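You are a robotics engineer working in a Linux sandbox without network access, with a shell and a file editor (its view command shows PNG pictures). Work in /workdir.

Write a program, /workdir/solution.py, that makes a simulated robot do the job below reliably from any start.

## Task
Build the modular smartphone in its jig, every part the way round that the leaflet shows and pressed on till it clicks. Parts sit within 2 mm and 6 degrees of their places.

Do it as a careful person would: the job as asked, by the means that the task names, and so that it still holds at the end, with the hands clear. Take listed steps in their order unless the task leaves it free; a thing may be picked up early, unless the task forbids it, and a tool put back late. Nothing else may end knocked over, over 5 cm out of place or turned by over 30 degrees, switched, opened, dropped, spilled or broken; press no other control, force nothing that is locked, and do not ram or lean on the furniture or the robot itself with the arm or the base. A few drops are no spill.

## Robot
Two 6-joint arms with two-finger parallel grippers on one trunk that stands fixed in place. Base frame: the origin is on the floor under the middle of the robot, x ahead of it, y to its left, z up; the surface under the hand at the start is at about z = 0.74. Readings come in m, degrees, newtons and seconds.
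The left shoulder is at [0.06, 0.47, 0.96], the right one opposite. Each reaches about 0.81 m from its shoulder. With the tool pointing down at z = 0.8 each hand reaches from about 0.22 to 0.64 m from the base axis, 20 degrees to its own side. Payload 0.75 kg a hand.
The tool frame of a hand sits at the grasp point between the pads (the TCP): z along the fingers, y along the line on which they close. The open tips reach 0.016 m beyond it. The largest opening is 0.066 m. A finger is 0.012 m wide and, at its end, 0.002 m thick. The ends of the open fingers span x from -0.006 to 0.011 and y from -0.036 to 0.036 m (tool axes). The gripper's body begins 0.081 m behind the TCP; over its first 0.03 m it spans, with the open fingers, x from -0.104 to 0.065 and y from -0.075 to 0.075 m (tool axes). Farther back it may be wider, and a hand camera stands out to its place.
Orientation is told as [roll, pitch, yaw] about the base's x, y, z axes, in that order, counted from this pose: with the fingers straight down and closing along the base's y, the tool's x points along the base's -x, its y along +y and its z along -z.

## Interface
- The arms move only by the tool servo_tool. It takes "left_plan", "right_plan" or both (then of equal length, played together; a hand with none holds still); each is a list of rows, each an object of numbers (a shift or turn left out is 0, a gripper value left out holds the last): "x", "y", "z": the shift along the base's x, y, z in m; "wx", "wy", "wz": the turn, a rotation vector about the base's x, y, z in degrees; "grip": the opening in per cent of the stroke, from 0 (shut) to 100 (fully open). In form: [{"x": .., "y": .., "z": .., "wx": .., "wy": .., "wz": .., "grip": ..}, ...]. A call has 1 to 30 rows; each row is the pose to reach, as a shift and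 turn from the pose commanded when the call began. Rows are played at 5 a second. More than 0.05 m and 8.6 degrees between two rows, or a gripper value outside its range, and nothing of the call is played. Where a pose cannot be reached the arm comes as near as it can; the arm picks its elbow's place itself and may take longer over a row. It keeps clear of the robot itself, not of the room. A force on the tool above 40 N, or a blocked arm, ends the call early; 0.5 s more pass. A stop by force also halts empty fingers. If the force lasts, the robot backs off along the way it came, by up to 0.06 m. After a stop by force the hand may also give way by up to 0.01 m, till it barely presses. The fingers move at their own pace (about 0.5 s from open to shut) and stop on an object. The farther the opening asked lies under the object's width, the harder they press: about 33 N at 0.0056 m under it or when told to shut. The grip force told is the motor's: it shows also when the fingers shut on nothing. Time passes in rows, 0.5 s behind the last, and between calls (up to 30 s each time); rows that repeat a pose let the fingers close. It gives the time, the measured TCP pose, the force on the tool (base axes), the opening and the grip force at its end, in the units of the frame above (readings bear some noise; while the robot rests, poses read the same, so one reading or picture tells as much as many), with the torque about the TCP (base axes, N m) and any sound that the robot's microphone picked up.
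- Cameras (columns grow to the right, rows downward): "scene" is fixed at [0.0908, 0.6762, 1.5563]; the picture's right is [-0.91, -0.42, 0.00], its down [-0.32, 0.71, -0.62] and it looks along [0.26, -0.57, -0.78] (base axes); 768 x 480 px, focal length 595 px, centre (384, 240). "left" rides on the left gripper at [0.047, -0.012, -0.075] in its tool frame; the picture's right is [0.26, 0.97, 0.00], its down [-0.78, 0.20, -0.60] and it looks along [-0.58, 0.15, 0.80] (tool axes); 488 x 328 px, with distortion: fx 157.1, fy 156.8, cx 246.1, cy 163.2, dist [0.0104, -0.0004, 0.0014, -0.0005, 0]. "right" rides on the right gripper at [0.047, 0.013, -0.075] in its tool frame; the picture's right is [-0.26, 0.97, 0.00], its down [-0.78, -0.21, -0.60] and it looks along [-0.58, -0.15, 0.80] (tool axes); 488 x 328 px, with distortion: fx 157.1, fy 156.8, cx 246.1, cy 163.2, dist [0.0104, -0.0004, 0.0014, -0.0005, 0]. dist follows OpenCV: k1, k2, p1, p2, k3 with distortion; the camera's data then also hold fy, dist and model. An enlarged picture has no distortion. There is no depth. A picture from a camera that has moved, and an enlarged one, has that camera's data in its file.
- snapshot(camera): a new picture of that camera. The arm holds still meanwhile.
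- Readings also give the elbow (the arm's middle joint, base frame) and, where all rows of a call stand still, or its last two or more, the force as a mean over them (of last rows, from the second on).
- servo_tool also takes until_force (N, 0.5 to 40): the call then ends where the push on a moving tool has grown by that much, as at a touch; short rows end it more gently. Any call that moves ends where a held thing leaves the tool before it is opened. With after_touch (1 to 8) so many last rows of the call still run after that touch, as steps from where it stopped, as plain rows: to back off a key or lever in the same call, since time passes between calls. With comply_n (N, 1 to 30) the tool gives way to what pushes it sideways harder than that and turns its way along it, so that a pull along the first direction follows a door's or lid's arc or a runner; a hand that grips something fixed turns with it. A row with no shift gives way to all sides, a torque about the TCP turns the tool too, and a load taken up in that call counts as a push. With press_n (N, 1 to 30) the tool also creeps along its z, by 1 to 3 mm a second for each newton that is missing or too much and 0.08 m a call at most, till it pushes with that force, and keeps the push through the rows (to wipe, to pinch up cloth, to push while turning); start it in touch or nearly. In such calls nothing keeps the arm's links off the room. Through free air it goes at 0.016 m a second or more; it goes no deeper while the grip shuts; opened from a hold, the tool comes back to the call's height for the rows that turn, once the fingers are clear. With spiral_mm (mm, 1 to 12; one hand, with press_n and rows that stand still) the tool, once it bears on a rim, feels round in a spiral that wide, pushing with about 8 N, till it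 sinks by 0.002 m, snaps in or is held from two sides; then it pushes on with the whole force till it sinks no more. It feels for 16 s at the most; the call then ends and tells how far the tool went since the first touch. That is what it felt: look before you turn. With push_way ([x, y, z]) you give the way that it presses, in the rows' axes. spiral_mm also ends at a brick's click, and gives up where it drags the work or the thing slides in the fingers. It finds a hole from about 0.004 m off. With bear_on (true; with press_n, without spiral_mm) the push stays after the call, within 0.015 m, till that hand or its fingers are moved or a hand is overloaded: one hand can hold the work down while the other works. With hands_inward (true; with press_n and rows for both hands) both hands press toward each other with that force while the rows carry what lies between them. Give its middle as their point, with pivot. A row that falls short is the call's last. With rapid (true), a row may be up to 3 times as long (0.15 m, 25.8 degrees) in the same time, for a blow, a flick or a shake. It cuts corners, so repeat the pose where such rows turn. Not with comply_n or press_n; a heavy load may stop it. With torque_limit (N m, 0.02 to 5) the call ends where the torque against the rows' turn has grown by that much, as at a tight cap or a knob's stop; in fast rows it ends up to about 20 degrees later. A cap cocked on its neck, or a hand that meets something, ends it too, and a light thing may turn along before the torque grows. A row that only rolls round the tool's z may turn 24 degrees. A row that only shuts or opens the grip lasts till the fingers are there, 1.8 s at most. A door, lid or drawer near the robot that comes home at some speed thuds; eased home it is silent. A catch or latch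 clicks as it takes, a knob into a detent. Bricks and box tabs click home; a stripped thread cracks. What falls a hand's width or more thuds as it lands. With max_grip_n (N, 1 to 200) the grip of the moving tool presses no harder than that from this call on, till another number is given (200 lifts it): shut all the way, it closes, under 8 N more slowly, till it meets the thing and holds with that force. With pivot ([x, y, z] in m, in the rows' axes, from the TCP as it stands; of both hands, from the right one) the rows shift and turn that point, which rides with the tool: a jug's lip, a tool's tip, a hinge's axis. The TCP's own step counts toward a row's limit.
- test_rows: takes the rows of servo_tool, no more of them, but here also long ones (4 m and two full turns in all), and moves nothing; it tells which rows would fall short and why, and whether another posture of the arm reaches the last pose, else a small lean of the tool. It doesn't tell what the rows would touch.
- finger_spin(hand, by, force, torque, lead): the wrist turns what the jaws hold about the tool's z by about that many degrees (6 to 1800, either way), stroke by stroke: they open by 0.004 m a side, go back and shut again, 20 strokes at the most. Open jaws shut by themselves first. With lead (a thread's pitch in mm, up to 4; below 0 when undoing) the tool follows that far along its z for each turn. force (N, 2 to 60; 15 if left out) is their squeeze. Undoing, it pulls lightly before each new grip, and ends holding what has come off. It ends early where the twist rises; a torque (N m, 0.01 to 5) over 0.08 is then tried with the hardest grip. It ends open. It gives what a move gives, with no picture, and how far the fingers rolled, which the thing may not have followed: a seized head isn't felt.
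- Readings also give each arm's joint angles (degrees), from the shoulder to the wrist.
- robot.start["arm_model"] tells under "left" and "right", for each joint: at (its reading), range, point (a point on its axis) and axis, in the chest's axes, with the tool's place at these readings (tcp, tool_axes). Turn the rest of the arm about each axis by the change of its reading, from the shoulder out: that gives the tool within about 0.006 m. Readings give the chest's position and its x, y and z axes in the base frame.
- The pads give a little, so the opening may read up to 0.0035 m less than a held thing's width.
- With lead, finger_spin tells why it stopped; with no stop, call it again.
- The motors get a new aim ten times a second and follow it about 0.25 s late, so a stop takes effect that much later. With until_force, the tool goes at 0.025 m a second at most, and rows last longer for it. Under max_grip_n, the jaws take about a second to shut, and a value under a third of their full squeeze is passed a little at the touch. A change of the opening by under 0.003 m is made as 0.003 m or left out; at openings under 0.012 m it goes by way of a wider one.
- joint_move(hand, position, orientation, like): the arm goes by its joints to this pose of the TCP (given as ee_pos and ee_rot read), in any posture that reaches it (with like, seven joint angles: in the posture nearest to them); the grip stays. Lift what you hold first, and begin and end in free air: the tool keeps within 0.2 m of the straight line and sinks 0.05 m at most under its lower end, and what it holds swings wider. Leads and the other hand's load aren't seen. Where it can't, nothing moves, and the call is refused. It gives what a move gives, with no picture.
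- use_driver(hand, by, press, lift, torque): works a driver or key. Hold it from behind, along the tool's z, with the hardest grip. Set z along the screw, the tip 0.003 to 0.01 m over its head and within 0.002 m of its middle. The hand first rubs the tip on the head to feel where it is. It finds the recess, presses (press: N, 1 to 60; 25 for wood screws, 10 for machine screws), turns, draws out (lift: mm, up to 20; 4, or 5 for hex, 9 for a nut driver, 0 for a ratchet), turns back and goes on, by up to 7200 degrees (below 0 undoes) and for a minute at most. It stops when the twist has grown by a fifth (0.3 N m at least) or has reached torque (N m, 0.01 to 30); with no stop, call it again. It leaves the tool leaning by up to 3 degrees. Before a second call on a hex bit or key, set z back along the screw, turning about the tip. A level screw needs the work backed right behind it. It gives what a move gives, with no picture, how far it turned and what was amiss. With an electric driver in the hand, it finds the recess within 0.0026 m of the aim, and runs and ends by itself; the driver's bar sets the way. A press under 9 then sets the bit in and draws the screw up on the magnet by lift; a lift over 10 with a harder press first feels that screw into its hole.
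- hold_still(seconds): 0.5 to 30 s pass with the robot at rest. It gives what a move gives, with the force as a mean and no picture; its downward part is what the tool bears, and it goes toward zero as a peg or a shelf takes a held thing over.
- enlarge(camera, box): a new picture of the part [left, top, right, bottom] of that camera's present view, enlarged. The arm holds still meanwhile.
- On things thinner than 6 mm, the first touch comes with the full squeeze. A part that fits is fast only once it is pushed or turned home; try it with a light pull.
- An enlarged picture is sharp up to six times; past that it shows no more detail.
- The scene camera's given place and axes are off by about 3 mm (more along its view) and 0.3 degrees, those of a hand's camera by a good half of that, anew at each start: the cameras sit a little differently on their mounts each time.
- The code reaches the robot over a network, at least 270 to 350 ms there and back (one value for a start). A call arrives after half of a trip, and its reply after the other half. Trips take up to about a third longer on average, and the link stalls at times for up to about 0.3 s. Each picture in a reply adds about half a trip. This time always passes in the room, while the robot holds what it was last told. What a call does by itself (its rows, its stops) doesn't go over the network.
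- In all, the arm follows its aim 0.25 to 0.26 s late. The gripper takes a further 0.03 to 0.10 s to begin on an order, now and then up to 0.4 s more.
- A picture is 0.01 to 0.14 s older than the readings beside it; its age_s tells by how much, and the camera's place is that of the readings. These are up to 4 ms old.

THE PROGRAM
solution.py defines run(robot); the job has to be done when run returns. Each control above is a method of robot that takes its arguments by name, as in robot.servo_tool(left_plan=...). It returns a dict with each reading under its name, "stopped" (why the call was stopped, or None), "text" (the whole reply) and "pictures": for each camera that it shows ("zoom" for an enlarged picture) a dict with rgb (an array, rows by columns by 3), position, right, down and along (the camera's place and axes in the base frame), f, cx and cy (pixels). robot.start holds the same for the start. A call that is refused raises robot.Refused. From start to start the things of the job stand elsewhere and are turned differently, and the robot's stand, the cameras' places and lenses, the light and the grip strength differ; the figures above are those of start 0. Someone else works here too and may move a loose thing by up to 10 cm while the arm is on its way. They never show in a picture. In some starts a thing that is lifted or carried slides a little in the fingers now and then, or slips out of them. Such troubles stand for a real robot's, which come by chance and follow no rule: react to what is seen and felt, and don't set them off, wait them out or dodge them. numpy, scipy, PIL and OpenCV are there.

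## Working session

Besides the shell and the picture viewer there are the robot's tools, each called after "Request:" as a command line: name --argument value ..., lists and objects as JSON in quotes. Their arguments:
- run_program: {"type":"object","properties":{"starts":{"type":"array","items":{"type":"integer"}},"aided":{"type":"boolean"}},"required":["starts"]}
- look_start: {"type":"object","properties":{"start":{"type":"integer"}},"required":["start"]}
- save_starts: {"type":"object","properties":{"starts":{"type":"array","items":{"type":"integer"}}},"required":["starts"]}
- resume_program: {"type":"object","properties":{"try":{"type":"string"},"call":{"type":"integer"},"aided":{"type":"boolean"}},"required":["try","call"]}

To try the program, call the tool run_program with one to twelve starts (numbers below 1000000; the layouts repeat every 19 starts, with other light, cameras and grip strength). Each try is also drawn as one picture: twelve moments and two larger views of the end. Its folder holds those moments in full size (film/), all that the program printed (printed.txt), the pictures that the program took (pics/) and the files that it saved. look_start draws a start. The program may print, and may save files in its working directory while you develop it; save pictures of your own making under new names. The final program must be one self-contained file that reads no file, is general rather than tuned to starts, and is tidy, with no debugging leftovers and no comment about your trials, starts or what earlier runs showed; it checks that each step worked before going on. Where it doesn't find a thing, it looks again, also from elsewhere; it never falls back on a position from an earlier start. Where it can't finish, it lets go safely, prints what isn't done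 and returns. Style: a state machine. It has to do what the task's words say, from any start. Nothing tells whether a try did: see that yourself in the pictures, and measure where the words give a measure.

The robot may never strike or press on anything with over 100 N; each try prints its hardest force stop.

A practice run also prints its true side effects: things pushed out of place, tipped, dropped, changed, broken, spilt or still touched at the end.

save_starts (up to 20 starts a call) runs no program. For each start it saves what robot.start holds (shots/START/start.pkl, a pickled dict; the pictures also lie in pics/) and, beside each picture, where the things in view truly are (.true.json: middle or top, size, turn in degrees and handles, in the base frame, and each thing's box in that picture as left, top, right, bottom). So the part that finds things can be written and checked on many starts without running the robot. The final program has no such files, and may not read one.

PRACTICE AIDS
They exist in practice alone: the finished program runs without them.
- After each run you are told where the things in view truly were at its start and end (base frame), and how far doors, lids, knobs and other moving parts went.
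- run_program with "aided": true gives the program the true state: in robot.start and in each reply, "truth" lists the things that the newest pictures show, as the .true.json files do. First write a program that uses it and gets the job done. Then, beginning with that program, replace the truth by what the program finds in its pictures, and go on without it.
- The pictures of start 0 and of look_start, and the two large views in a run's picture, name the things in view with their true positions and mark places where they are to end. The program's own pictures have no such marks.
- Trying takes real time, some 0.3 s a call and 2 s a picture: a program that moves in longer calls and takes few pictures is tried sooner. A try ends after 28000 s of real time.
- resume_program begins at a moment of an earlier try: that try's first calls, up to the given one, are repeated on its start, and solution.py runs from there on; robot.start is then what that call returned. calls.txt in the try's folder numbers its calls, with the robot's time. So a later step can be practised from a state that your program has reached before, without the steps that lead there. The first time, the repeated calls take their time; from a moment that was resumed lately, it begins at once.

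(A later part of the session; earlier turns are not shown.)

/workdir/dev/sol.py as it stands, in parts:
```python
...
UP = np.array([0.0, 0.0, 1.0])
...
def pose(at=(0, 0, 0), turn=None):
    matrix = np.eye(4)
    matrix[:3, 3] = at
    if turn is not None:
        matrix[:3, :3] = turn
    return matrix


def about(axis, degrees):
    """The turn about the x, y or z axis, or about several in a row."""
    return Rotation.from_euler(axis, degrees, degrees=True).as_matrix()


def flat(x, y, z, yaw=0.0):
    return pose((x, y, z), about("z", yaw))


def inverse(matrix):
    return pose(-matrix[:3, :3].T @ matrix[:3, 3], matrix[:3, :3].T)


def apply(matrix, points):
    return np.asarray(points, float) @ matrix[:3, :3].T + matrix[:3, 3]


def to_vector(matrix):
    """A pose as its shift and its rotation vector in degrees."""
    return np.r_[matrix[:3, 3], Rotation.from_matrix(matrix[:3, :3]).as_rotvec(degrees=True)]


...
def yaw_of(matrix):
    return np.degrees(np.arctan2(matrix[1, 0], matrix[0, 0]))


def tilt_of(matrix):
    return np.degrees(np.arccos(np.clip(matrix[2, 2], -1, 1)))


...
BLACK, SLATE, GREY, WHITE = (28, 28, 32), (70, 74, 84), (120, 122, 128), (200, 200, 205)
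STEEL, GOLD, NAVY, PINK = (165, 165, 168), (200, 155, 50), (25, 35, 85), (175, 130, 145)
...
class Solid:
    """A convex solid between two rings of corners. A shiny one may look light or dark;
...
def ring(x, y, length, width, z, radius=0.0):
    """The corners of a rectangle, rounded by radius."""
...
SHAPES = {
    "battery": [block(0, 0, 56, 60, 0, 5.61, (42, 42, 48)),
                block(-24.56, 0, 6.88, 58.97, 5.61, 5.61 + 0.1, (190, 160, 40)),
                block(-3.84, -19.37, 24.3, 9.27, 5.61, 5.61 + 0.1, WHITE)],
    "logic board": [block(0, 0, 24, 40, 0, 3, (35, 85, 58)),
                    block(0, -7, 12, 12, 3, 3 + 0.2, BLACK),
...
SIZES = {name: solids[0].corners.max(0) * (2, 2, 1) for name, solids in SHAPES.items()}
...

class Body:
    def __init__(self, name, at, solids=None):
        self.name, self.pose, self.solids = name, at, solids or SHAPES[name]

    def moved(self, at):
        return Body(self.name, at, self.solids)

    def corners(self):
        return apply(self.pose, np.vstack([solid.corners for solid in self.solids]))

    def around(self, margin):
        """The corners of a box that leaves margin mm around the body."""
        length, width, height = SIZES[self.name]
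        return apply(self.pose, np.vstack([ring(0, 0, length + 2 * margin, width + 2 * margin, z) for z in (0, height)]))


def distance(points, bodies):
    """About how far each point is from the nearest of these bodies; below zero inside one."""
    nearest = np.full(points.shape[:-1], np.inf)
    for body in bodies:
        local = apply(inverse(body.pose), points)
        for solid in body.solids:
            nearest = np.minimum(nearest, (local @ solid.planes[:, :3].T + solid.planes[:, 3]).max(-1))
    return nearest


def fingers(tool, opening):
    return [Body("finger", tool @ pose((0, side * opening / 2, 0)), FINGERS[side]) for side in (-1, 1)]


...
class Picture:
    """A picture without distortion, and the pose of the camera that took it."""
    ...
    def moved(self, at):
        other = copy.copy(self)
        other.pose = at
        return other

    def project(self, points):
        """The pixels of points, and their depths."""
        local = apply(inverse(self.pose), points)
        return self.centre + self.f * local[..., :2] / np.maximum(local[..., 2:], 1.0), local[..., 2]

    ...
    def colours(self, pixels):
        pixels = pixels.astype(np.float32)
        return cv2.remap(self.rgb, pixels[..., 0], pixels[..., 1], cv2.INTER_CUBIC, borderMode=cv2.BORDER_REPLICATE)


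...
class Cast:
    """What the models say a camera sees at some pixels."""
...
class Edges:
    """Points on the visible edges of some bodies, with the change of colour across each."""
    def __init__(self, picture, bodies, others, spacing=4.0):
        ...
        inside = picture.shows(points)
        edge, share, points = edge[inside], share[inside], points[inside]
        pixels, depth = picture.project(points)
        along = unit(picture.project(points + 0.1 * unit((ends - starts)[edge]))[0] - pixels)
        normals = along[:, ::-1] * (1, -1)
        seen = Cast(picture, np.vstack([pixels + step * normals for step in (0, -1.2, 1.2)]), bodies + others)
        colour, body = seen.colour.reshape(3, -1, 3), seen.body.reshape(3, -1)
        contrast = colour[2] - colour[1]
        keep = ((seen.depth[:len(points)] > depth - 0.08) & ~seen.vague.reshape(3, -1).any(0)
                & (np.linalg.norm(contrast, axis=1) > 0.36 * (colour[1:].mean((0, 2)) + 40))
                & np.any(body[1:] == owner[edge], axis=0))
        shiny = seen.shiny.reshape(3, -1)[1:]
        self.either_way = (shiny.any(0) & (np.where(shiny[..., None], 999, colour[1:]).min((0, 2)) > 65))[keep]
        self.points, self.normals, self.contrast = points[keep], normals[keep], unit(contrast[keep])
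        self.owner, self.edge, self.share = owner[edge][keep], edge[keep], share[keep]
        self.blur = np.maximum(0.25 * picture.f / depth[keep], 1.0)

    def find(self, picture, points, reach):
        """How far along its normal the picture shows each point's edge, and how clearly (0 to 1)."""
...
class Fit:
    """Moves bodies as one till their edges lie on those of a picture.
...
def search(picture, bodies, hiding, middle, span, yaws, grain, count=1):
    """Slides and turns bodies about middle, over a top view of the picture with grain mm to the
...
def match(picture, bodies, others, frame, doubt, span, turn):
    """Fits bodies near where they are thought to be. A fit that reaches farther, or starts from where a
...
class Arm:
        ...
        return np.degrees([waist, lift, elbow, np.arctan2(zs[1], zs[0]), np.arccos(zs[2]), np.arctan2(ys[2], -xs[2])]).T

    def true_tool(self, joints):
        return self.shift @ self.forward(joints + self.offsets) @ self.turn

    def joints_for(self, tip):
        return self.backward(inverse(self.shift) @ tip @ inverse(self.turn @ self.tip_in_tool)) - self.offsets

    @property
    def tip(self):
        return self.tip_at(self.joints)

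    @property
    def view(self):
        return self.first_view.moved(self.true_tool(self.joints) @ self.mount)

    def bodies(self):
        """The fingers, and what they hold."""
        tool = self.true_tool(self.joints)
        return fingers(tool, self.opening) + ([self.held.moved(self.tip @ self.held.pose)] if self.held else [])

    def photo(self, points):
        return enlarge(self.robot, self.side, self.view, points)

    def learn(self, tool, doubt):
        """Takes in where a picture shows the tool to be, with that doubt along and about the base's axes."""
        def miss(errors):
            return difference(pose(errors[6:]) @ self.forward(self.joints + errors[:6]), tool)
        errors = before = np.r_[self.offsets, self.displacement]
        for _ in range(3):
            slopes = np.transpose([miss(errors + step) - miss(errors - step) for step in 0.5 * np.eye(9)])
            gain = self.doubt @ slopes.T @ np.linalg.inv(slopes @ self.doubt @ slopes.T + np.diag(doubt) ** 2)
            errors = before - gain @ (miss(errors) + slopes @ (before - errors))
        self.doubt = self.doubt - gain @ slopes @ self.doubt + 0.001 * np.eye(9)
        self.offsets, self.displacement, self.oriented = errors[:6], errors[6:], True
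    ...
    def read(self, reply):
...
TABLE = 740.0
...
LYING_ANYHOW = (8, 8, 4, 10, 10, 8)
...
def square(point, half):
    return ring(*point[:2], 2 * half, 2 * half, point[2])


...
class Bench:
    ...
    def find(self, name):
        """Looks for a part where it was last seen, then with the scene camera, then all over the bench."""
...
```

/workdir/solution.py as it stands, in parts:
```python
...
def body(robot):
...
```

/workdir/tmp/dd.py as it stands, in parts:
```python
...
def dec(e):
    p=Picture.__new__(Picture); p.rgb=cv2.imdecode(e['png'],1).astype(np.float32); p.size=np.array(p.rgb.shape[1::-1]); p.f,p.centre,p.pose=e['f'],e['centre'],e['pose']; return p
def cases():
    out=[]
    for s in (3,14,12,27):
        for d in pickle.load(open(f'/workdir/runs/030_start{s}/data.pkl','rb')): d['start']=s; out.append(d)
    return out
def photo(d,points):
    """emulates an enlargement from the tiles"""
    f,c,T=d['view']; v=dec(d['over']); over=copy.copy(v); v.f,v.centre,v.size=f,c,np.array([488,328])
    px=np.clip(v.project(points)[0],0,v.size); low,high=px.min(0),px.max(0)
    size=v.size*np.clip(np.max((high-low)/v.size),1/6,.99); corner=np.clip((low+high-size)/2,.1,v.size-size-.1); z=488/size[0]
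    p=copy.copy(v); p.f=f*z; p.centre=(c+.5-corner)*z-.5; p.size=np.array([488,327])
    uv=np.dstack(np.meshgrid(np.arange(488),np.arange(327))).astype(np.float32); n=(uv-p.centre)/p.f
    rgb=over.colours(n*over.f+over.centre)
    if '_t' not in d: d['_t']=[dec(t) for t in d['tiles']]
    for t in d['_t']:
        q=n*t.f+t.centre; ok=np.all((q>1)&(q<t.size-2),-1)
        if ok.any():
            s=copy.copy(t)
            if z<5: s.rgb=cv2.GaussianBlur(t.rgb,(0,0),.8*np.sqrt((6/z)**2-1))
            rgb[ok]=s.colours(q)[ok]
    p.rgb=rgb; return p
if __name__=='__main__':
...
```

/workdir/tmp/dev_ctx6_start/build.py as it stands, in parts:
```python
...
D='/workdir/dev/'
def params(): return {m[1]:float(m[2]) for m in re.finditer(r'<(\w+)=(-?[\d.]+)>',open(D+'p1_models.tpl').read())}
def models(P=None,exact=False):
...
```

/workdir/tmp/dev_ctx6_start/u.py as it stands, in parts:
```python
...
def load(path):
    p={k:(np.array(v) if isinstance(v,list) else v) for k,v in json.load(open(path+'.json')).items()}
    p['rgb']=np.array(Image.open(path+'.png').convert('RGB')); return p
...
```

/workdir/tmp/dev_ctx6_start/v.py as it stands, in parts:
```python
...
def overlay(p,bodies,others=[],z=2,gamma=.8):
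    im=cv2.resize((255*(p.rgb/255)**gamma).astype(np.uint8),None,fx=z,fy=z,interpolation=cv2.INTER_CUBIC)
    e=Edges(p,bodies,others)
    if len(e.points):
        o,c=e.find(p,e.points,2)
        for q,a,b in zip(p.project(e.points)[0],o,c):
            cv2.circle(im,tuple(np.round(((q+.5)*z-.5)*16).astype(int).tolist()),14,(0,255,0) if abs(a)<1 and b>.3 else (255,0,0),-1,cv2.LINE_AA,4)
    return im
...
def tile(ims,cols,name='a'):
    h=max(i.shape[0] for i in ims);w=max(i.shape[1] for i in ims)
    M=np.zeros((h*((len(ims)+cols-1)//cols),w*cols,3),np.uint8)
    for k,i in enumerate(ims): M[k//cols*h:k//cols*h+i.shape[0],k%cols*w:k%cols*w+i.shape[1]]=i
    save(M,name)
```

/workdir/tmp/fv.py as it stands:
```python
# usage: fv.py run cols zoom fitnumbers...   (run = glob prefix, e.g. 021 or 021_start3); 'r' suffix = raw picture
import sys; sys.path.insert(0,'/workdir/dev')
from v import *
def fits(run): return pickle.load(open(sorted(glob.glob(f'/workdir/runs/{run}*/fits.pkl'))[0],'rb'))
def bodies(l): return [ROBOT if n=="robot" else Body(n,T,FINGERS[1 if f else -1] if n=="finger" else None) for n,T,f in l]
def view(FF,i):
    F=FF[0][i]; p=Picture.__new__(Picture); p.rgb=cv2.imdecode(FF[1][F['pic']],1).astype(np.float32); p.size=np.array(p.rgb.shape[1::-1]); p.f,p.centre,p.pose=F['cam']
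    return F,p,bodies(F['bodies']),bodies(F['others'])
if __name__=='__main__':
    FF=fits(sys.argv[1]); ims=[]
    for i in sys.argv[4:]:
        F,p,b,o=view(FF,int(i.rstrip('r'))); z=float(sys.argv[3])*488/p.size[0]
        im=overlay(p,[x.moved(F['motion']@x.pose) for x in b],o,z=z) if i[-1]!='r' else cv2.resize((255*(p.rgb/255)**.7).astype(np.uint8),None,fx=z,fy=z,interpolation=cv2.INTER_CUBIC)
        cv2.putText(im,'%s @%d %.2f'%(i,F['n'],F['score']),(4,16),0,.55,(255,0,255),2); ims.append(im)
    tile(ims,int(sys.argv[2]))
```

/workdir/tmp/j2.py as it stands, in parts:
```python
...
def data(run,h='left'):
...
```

View /workdir/tmp/a.png

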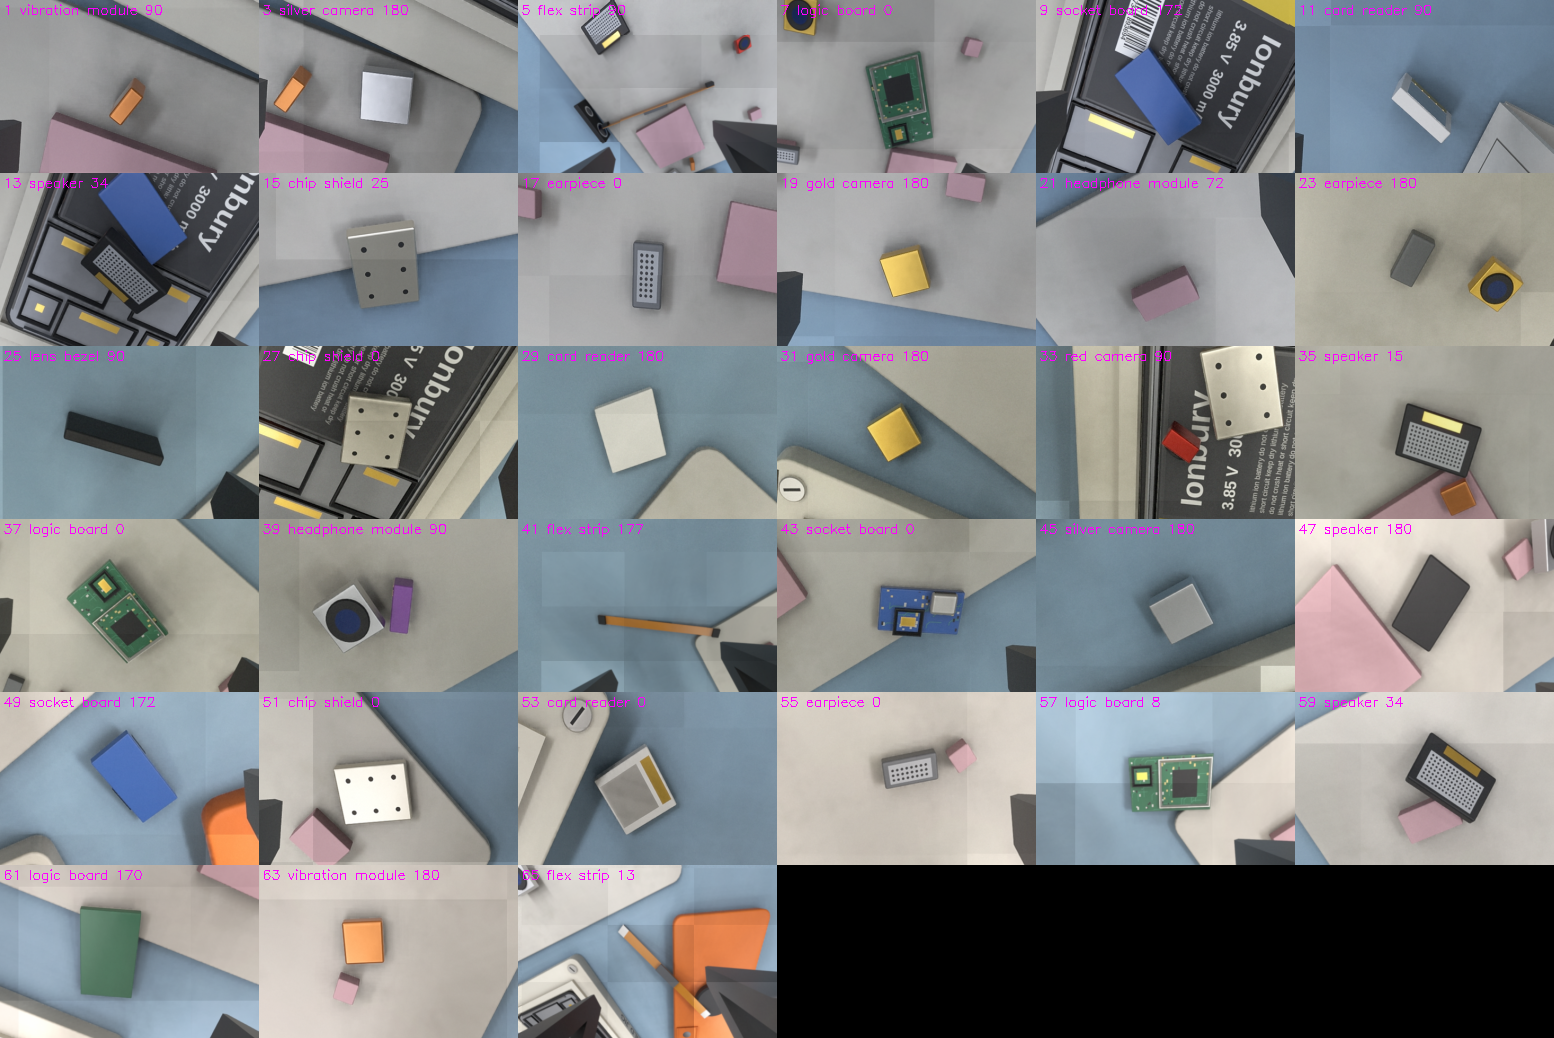

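```bash
cd /workdir
python - <<'E'
import sys; sys.path.insert(0,'/workdir/tmp'); from ed import *
s=open('/workdir/tmp/dd.py').read()
s=s.replace("    if '_t' not in d: d['_t']=[dec(t) for t in d['tiles']]\n","""    if '_t' not in d:
        for o in ALL: o.pop('_t',None)
        ALL.append(d); d['_t']=[dec(t) for t in d['tiles']]
        for t in d['_t']:
            g=np.dstack(np.meshgrid(np.arange(4,484,4),np.arange(4,323,4))).astype(np.float32); q=(g-t.centre)/t.f*over.f+over.centre
            ok=np.all((q>1)&(q<over.size-2),-1)
            if ok.sum()>200: t.rgb=t.rgb*np.median((over.colours(q)[ok]+1)/(t.colours(g)[ok]+1),axis=0).astype(np.float32)
""").replace("def photo(","ALL=[]\ndef photo(")
open('/workdir/tmp/dd.py','w').write(s)

# models: faces
sub('p1_models.tpl','''def distance(points, bodies):''','''def lying(name, turn):
    """The pose of a part that is turned like that and stands on the ground with its middle over the origin."""
    middle = turn @ (0, 0, SIZES[name][2] / 2)
    return pose((-middle[0], -middle[1], -Body(name, pose(turn=turn)).corners()[:, 2].min()), turn)


def distance(points, bodies):''')
sub('p1_models.tpl','''class Body:
''','''# A part may lie upright, upside down, or on one of its sides.
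FACES = [about("x", angle) for angle in (0, 180, 90, -90)] + [about("y", angle) for angle in (90, -90)]


class Body:
''')
sub('p1_models.tpl','''    def corners(self):
''','''    @property
    def middle(self):
        return apply(self.pose, (0, 0, SIZES[self.name][2] / 2))

    @property
    def face(self):
        return max(FACES, key=lambda face: face[2] @ self.pose[2, :3])

    @property
    def upright(self):
        return self.face is FACES[0]

    @property
    def footing(self):
        """The pose of the side on which a part lies."""
        return self.pose @ inverse(lying(self.name, self.face))

    def corners(self):
''')
sub(V,'''        keep = ((seen.depth[:len(points)] > depth - 0.08) & ~seen.vague.reshape(3, -1).any(0)
                & (np.linalg.norm(contrast, axis=1) > 0.36 * (colour[1:].mean((0, 2)) + 40))
                & np.any(body[1:] == owner[edge], axis=0))
        shiny = seen.shiny.reshape(3, -1)[1:]
''','''        shiny = seen.shiny.reshape(3, -1)[1:]
        marked = np.linalg.norm(contrast, axis=1) > 0.36 * (colour[1:].mean((0, 2)) + 40)
        outline = body[1] != body[2]
        keep = ((seen.depth[:len(points)] > depth - 0.08) & ~seen.vague.reshape(3, -1).any(0)
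                & (marked | outline & shiny.any(0)) & np.any(body[1:] == owner[edge], axis=0))
''')
E
cat > tmp/fz.py <<'E'
import sys; sys.path.insert(0,'/workdir/tmp')
from dd import *
def surface(points, bodies, side):
    eye = points.mean(0) + side * 1e5 * UP
    camera = Picture(dict(rgb=np.zeros((1, 1, 3)), f=1e5, cx=0, cy=0, position=eye / 1000, right=(1, 0, 0), down=(0, -side, 0), along=-side * UP))
    return eye[2] - side * Cast(camera, camera.project(points)[0], bodies).depth

def at_rest(part, eye, others):
    middle, ray = part.middle, part.middle - eye
    level = part.moved(flat(0,0,0,yaw_of(part.footing)) @ lying(part.name, part.face))
    foot = lying(part.name, part.face)
    half = np.abs(part.face @ SIZES[part.name]) / 2
    grid = np.array(list(itertools.product(*[np.linspace(-h, h, 1 + int(2 * h)) * 0.99 for h in half[:2]], [0]))) @ about('z', yaw_of(part.footing)).T
    under = surface(grid, [level], -1)
    grid, under = grid[np.isfinite(under)], under[np.isfinite(under)]
    for _ in range(2):
        lift = np.maximum(surface(grid + middle, others, 1), TABLE) - under
        planes = ConvexHull(np.vstack([grid + lift[:, None] * UP, (0, 0, 0)])).equations
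        planes = planes[planes[:, 2] > 0.05]
        plane = planes[np.argmax(planes[:, 3] / planes[:, 2])]
        height = -plane[3] / plane[2] + level.middle[2] / plane[2]
        middle = middle + ray * (height - middle[2]) / ray[2]
    tilt = Rotation.align_vectors([plane[:3]], [UP])[0].as_matrix()
    return part.moved(pose(middle, tilt) @ pose(-level.middle) @ level.pose)

def evidence(picture, part, others, detail=False):
    edges = Edges(picture, [part], others)
    if len(edges.points) < 15: return -1
    offsets, clarity = edges.find(picture, edges.points, 2)
    pixels, depth = picture.project(edges.points)
    across = pixels + np.linspace(-1, 1, 5)[:, None, None] * edges.normals * picture.f / depth[:, None]
    known = np.ptp(Cast(picture, across.reshape(-1, 2), others).colour.reshape(5, -1, 3), axis=0).max(1) > 15
    votes = np.minimum(3 * clarity, 1) * (np.abs(offsets) < 1.5*edges.blur) - 0.5
    return np.sum(np.where(known, np.minimum(votes, 0), votes) * 4 * depth / picture.f) / np.sum(SIZES[part.name][:2])

def fit_lying(picture, part, hand, others, reaches):
    for r in reaches:
        part = at_rest(part, picture.pose[:3, 3], others)
        lean = 0.7 + 0.3*tilt_of(part.footing)
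        fit = Fit(picture, [part], hand + others, pose(part.middle), (4, 4, .5+.1*lean, lean, lean, 6), r)
        part = part.moved(fit.motion @ part.pose)
    return part
E
cat > tmp/fz1.py <<'E'
from fz import *
C=cases(); ims=[]
for i in map(int,sys.argv[1:]):
    d=C[i]; name=d['name']; c=1e3*np.array(d['truth']['centre']); t0=time.time()
    others=[Body(n,T) for n,T in d['things'].items()]; hand=fingers(d['tool'],66); half=np.hypot(*SIZES[name][:2])/2
    p=photo(d,square(c,half+10)); res=[]
    for k,face in enumerate(FACES):
        if np.abs(face@SIZES[name])[2]>45: continue
        part=Body(name,lying(name,face)); part.pose=pose(c+(3,-3,0)-part.middle)@part.pose
        m,=search(p,[part],hand,part.middle,10,range(0,360,10),max(.3,half/45))
        part.pose=m@part.pose
        for yaw in ((0,180,90,270) if k==0 else (0,180)):
            q=fit_lying(p,part.moved(pose(part.middle)@flat(0,0,0,yaw)@pose(-part.middle)@part.pose),hand,others,((24,12,6),(8,4,2)))
            res.append((evidence(p,q,hand+others),k,q))
    e,k,q=max(res,key=lambda r:r[0])
    print(i,name,d['truth'].get('tilt'),'-> %.0f'%tilt_of(q.pose),'e %.2f'%e,[round(max([r[0] for r in res if r[1]==k],default=-9),2).__float__() if 1 else 0 for k in range(6)],'off',q.middle-c,'%.0fs'%(time.time()-t0),flush=True)
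    im=overlay(p,[q],hand+others,z=.53); cv2.putText(im,'%d %.2f'%(i,e),(3,14),0,.45,(255,0,255),1); ims.append(im)
tile(ims,6)
E
cd tmp; python fz1.py $(seq 1 2 65)
```

```text
1 vibration module 90 -> 90 e 1.08 [-0.46, 0.02, 1.02, 1.08, 1.04, 1.04] off [ 0.45 -2.8  -0.21] 2s
3 silver camera 180 -> 180 e 1.19 [0.04, 1.19, -0.4, -0.4, -0.22, -0.41] off [-0.03 -0.6  -0.8 ] 3s
5 flex strip 90 -> 89 e 1.25 [-0.38, -0.15, 1.24, 1.25, -9.0, -9.0] off [-0.18 -4.29 -0.21] 2s
7 logic board 0 -> 0 e 3.56 [3.56, 0.8, -0.64, -0.36, -0.17, -0.43] off [ 0.37 -1.57 -1.03] 3s
9 socket board 172 -> 173 e 1.29 [-0.4, 1.29, -0.32, -0.84, -0.31, -0.48] off [-1.13  0.11  1.09] 3s
11 card reader 90 -> 89 e 1.26 [-0.86, -0.38, 0.49, 0.5, 0.81, 1.26] off [ 1.48 -2.56  0.14] 3s
13 speaker 34 -> 34 e 1.51 [1.51, 0.3, -0.25, -0.15, -0.29, -0.33] off [ 0.22 -1.34 -1.89] 3s
15 chip shield 25 -> 26 e 1.27 [1.27, 0.34, 0.14, 0.13, -0.42, -0.43] off [ 0.31 -0.39 -1.69] 2s
17 earpiece 0 -> 0 e 3.26 [3.26, 1.28, 1.28, 1.96, 1.0, 1.31] off [ 1.   -1.62 -0.81] 2s
19 gold camera 180 -> 180 e 1.20 [0.09, 1.2, -0.09, -0.1, -0.13, -0.15] off [ 0.51 -1.92 -0.82] 2s
21 headphone module 72 -> 90 e -0.68 [-1.33, -0.92, -0.68, -0.68, -0.72, -0.7] off [  6.49  34.67 -47.01] 2s
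23 earpiece 180 -> 180 e 1.21 [-0.42, 1.21, 0.04, 0.06, 1.08, 0.89] off [-4.19  0.12 -0.92] 2s
25 lens bezel 90 -> 90 e 1.04 [-0.87, -0.06, 1.04, 1.04, -0.34, -0.33] off [-5.97  0.98 -0.42] 3s
27 chip shield 0 -> 0 e 0.85 [0.85, 0.51, -0.73, -0.73, -0.16, -0.16] off [-4.7   1.47 -0.87] 3s
29 card reader 180 -> 180 e 0.99 [0.55, 0.99, 0.07, 0.07, 0.13, 0.13] off [-5.95  1.   -0.33] 3s
31 gold camera 180 -> 180 e 1.19 [0.12, 1.19, -0.28, -0.32, -0.26, -0.27] off [-3.9   0.05 -0.01] 2s
33 red camera 90 -> 90 e 0.70 [-1.87, -0.21, 0.68, 0.7, 0.66, 0.67] off [-4.78  0.59  0.17] 2s
35 speaker 15 -> 16 e 2.18 [2.18, 1.09, 0.24, 0.34, 0.07, -0.06] off [-3.33  0.29 -0.9 ] 2s
37 logic board 0 -> 0 e 2.48 [2.48, 0.79, -0.81, -1.03, -0.77, -0.59] off [-3.29  0.55 -0.58] 3s
39 headphone module 90 -> 90 e 1.43 [-0.39, 0.01, 1.43, 0.78, 0.57, 0.51] off [-3.43 -0.14 -0.8 ] 2s
41 flex strip 177 -> 178 e 1.13 [0.13, 1.13, 1.0, 0.15, -9.0, -9.0] off [-2.19  0.58  1.35] 2s
43 socket board 0 -> 0 e 2.73 [2.73, 1.02, -0.34, 0.29, -0.11, -0.42] off [-3.43 -0.22 -2.13] 2s
45 silver camera 180 -> 179 e 1.34 [0.23, 1.34, -0.79, -0.8, -0.82, -0.83] off [-3.9   0.83  0.08] 2s
47 speaker 180 -> 180 e 1.58 [0.75, 1.58, 0.37, 0.4, 0.22, 0.23] off [-1.98 -3.68 -1.4 ] 3s
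49 socket board 172 -> 172 e 1.02 [-1.29, 1.02, -0.7, -0.85, -0.69, -1.04] off [-1.62 -3.24  0.26] 3s
51 chip shield 0 -> 180 e 0.54 [0.53, 0.54, -0.73, -0.31, -0.34, -0.38] off [-3.33 -3.53 -0.91] 3s
53 card reader 0 -> 0 e 1.47 [1.47, 1.01, 0.15, -0.06, -0.09, 0.26] off [-2.58 -1.86 -0.03] 2s
55 earpiece 0 -> 0 e 3.27 [3.27, 1.57, 0.26, 0.32, 0.73, 0.73] off [-1.76 -4.34 -0.76] 2s
57 logic board 8 -> 8 e 3.17 [3.17, 0.46, -0.3, 0.04, -0.15, -0.36] off [-1.52 -4.22 -0.47] 2s
59 speaker 34 -> 90 e 1.54 [0.74, 1.26, -0.23, -0.22, 1.54, 0.65] off [-5.33  2.23  1.18] 2s
61 logic board 170 -> 170 e 0.89 [-2.21, 0.89, -0.67, -0.87, -0.99, -1.1] off [-8.88  0.86  0.44] 2s
63 vibration module 180 -> 180 e 1.17 [0.69, 1.17, 0.16, 0.18, 0.2, 0.19] off [-7.91  0.85 -0.98] 2s
65 flex strip 13 -> 13 e 1.04 [1.04, -0.08, -0.59, -0.6, -9.0, -9.0] off [-9.35  2.14 -0.96] 2s/workdir/dev/v.py:12: RuntimeWarning: invalid value encountered in power
  im=cv2.resize((255*(p.rgb/255)**gamma).astype(np.uint8),None,fx=z,fy=z,interpolation=cv2.INTER_CUBIC)
/workdir/dev/v.py:12: RuntimeWarning: invalid value encountered in cast
  im=cv2.resize((255*(p.rgb/255)**gamma).astype(np.uint8),None,fx=z,fy=z,interpolation=cv2.INTER_CUBIC)
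```

View /workdir/tmp/a.png

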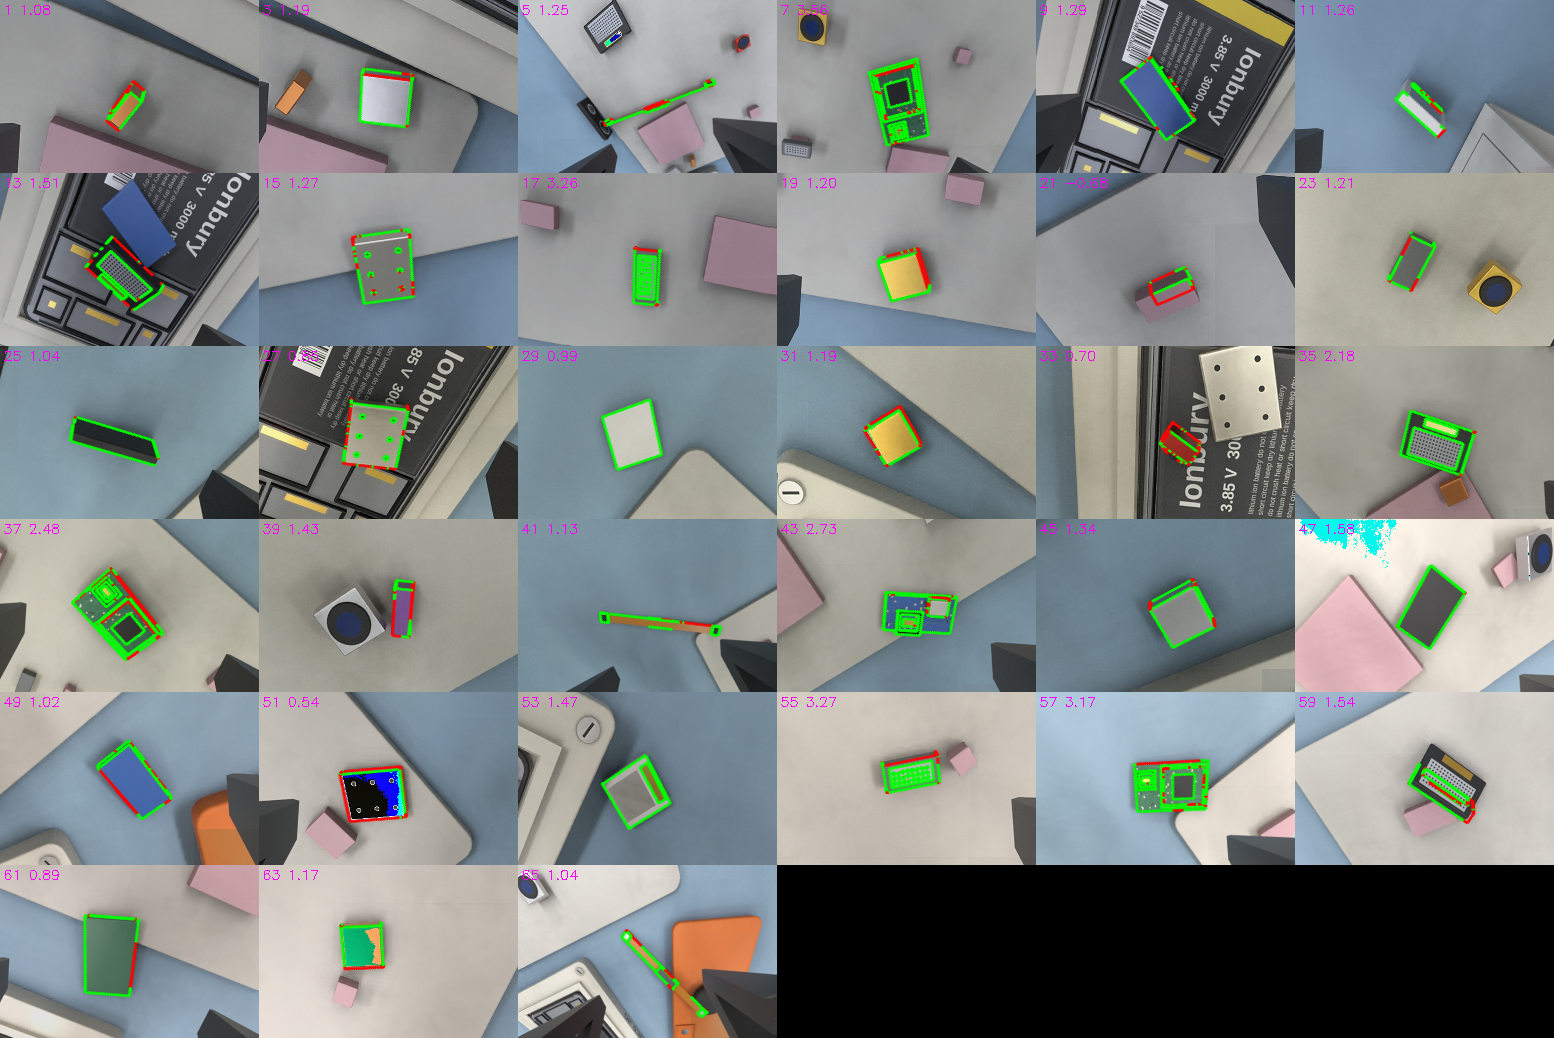

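```bash
cd /workdir/tmp; sed -i 's/im=cv2.resize((255\*(p.rgb\/255)\*\*gamma)/im=cv2.resize((255*(np.clip(p.rgb,0,255)\/255)**gamma)/' ../dev/v.py; cat > fz2.py <<'E'
from fz import *
C=cases(); ims=[]
for i in map(int,sys.argv[1:]):
    d=C[i]; name=d['name']; c=1e3*np.array(d['truth']['centre']); t0=time.time()
    others=[Body(n,T) for n,T in d['things'].items()]; hand=fingers(d['tool'],66); half=np.hypot(*SIZES[name][:2])/2
    p=photo(d,square(c,half+10)); res=[]
    part=Body(name,np.eye(4)); part.pose=pose(c+(3,-3,0)-part.middle)@part.pose
    m,=search(p,[part],hand,part.middle,10,range(0,360,10),max(.3,half/45))
    part.pose=m@part.pose
    for yaw in (0,180,90,270):
        q=fit_lying(p,part.moved(pose(part.middle)@flat(0,0,0,yaw)@pose(-part.middle)@part.pose),hand,others,((24,12,6),(8,4,2)))
        res.append((evidence(p,q,hand+others),q))
    e,q=max(res,key=lambda r:r[0])
    f=Fit(p,[q],hand+others,q.pose,LYING_ANYHOW,(16,8,4,2)); r=q.moved(f.motion@q.pose); print(i,e,evidence(p,r,hand+others),to_vector(inverse(q.pose)@r.pose))
    for b in (part,q,r): ims.append(overlay(p,[b],hand+others,z=2)[130:530,230:750])
tile(ims,3)
E
python fz2.py 51 59 27
```

```text
51 0.5340917285887129 -1 [ 1.61 -1.38 -5.79 -1.08 -0.09 -0.23]
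59 0.7414942557166551 1.0489184048454394 [-5.25  0.02 -2.36 -0.23 10.87 -0.13]
27 0.8473156175628798 0.7425132440206583 [-0.6   1.64 -3.29 -2.67  0.27  0.16]
```

View /workdir/tmp/a.png

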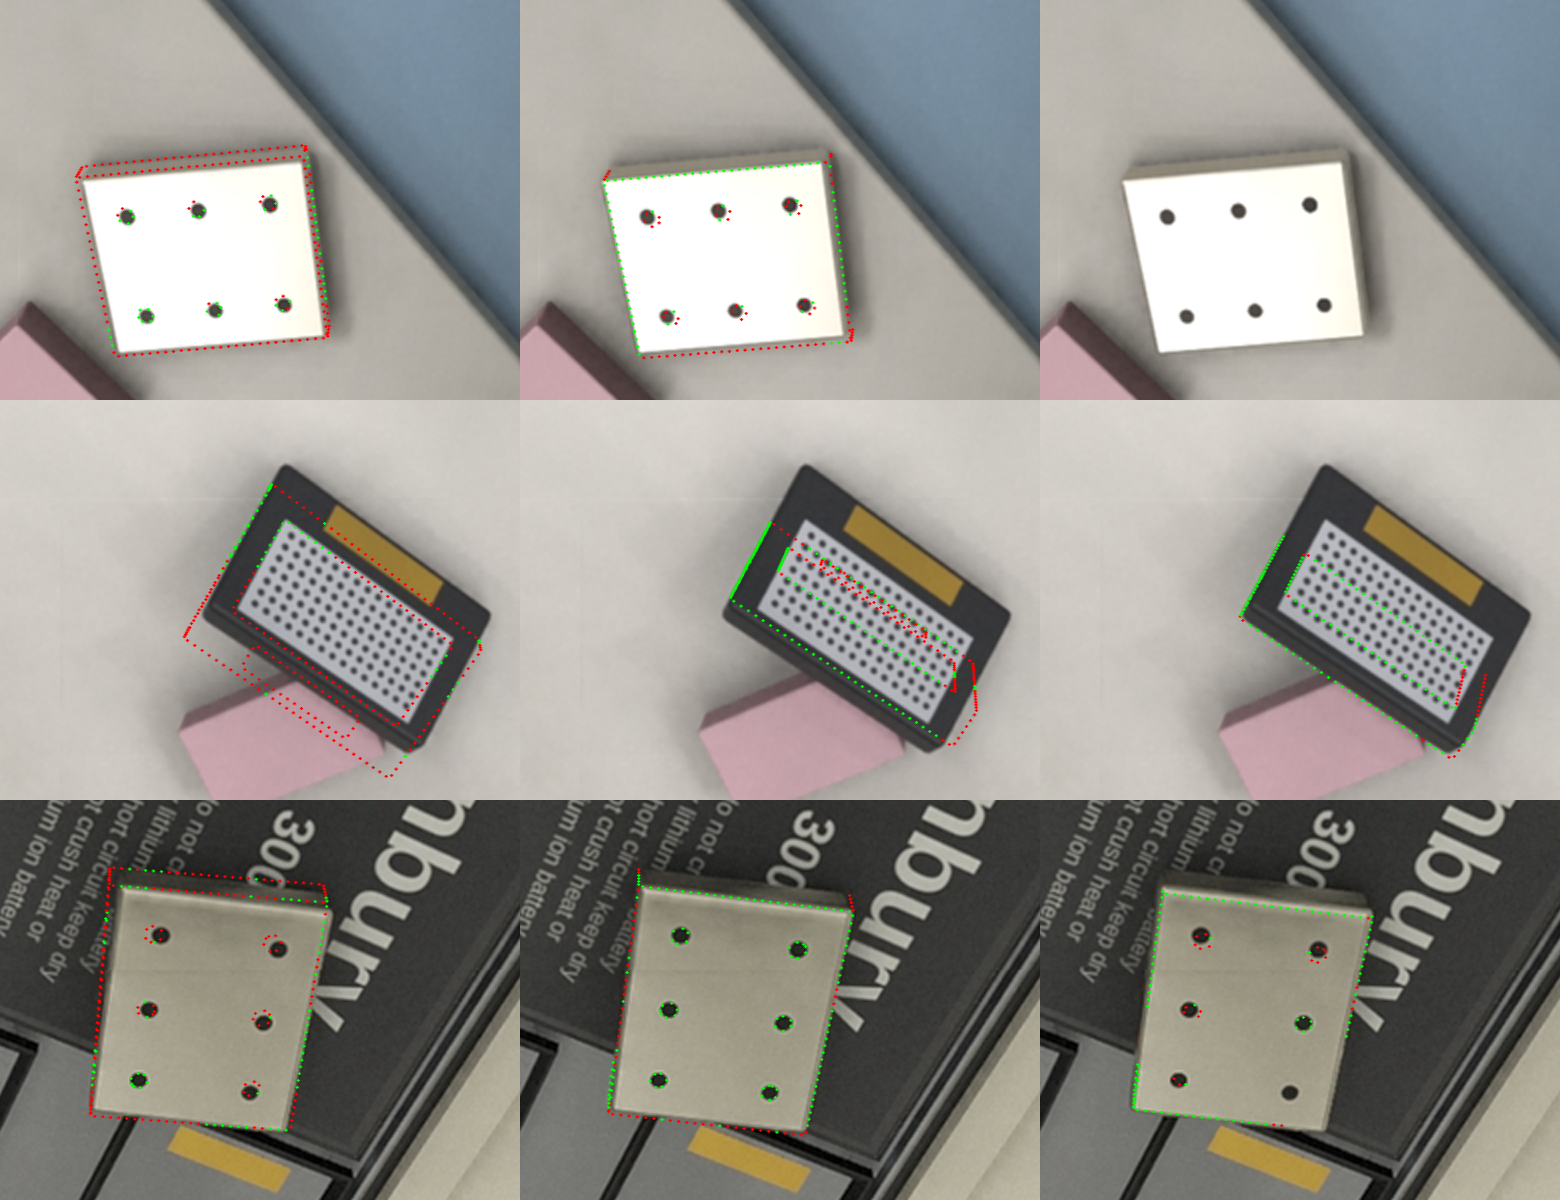

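```bash
cd /workdir/tmp; cat > sh.py <<'E'
from fv import *
import sol
D=[]
for d in sorted(glob.glob('/workdir/runs/02[59]*/fits.pkl')):
    FF=pickle.load(open(d,'rb')); seen=set()
    for i,F in enumerate(FF[0]):
        if F['bodies'][0][0]=='chip shield' and F['pic'] not in seen and F['doubt'][3]<1 and len(seen)<6: seen.add(F['pic']); D.append(view(FF,i))
print(len(D)); base=list(SHAPES['chip shield']); H=base[0].corners[:,2].max()
for ins,bot,h in ((0,0,H),(.2,0,H),(.3,0,H),(.4,0,H),(.5,0,H),(.3,0,H+.2),(.3,0,H-.2),(.3,.2,H),(.2,.2,H),(.3,.3,H)):
    sh=[Solid(ring(0,0,18-2*bot,22-2*bot,0),ring(0,0,18-2*ins,22-2*ins,h),STEEL,shiny=True)]+[Solid(*np.split(s.corners+(h-H)*UP,2),BLACK) for s in base[1:]]
    sc=[];mv=[]
    for F,p,b,o in D:
        q=Body('chip shield',F['motion']@b[0].pose,sh); f=Fit(p,[q],o,F['frame'],F['doubt'],(4,3,2)); sc.append(f.score); mv.append(np.linalg.norm(apply(f.motion,q.pose[:3,3])-q.pose[:3,3]))
    print(ins,bot,round(h,2),np.percentile(sc,(0,10,50,90)),'old',np.percentile([F['score'] for F,*_ in D],(0,10,50,90)),np.percentile(mv,(50,90,100)))
E
python sh.py
```

```text
66
0 0 3.66 [0.   0.31 0.79 0.98] old [0.   0.31 0.78 0.98] [0.13 0.39 1.07]
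0.2 0 3.66 [0.   0.37 0.8  0.98] old [0.   0.31 0.78 0.98] [0.3  0.6  0.98]
0.3 0 3.66 [0.   0.38 0.87 0.97] old [0.   0.31 0.78 0.98] [0.33 0.64 1.3 ]
0.4 0 3.66 [0.   0.39 0.83 0.94] old [0.   0.31 0.78 0.98] [0.25 0.71 1.15]
0.5 0 3.66 [0.   0.38 0.79 0.92] old [0.   0.31 0.78 0.98] [0.39 0.77 1.13]
0.3 0 3.86 [0.   0.39 0.82 0.95] old [0.   0.31 0.78 0.98] [0.27 0.61 1.32]
0.3 0 3.46 [0.1  0.36 0.86 0.98] old [0.   0.31 0.78 0.98] [0.48 0.82 1.54]
0.3 0.2 3.66 [0.   0.32 0.85 0.98] old [0.   0.31 0.78 0.98] [0.43 0.95 1.12]
0.2 0.2 3.66 [0.   0.34 0.8  0.98] old [0.   0.31 0.78 0.98] [0.43 0.9  1.03]
0.3 0.3 3.66 [0.   0.34 0.76 0.94] old [0.   0.31 0.78 0.98] [0.33 0.9  1.23]
```

```bash
cd /workdir/tmp; cat > sh2.py <<'E'
from fv import *
import sol
D=[]
for d in sorted(glob.glob('/workdir/runs/02[59]*/fits.pkl')):
    FF=pickle.load(open(d,'rb')); seen=set()
    for i,F in enumerate(FF[0]):
        if F['bodies'][0][0]=='chip shield' and F['doubt'][3]>5: break
        if F['bodies'][0][0]=='chip shield' and F['pic'] not in seen and len(seen)<6: seen.add(F['pic']); D.append(view(FF,i))
base=list(SHAPES['chip shield']); H=base[0].corners[:,2].max(); ims=[]
sh=[Solid(ring(0,0,18,22,0),ring(0,0,17.4,21.4,H),STEEL,shiny=True)]+base[1:]
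R=[]
for F,p,b,o in D:
    q=Body('chip shield',b[0].pose,sh); f=match(p,[q],o,F['frame'],F['doubt'],6,8); R.append((f.score,F['score'],p,q.moved(f.motion@q.pose),o,np.linalg.norm((f.motion@q.pose-F['motion']@q.pose)[:3,3])))
print(np.percentile([r[0] for r in R],(0,10,50)),np.percentile([r[1] for r in R],(0,10,50)),np.percentile([r[5] for r in R],(50,90,100)))
for s,s0,p,q,o,m in sorted(R,key=lambda r:r[0])[:6]+sorted(R,key=lambda r:-r[5])[:3]:
    im=overlay(p,[q],o,z=1.05); cv2.putText(im,'%.2f %.2f %.1f'%(s,s0,m),(4,16),0,.55,(255,0,255),2); ims.append(im)
tile(ims,3)
E
python sh2.py
```

```text
[0.58 0.72 0.87] [0.2  0.39 0.82] [0.32 0.75 1.77]
```

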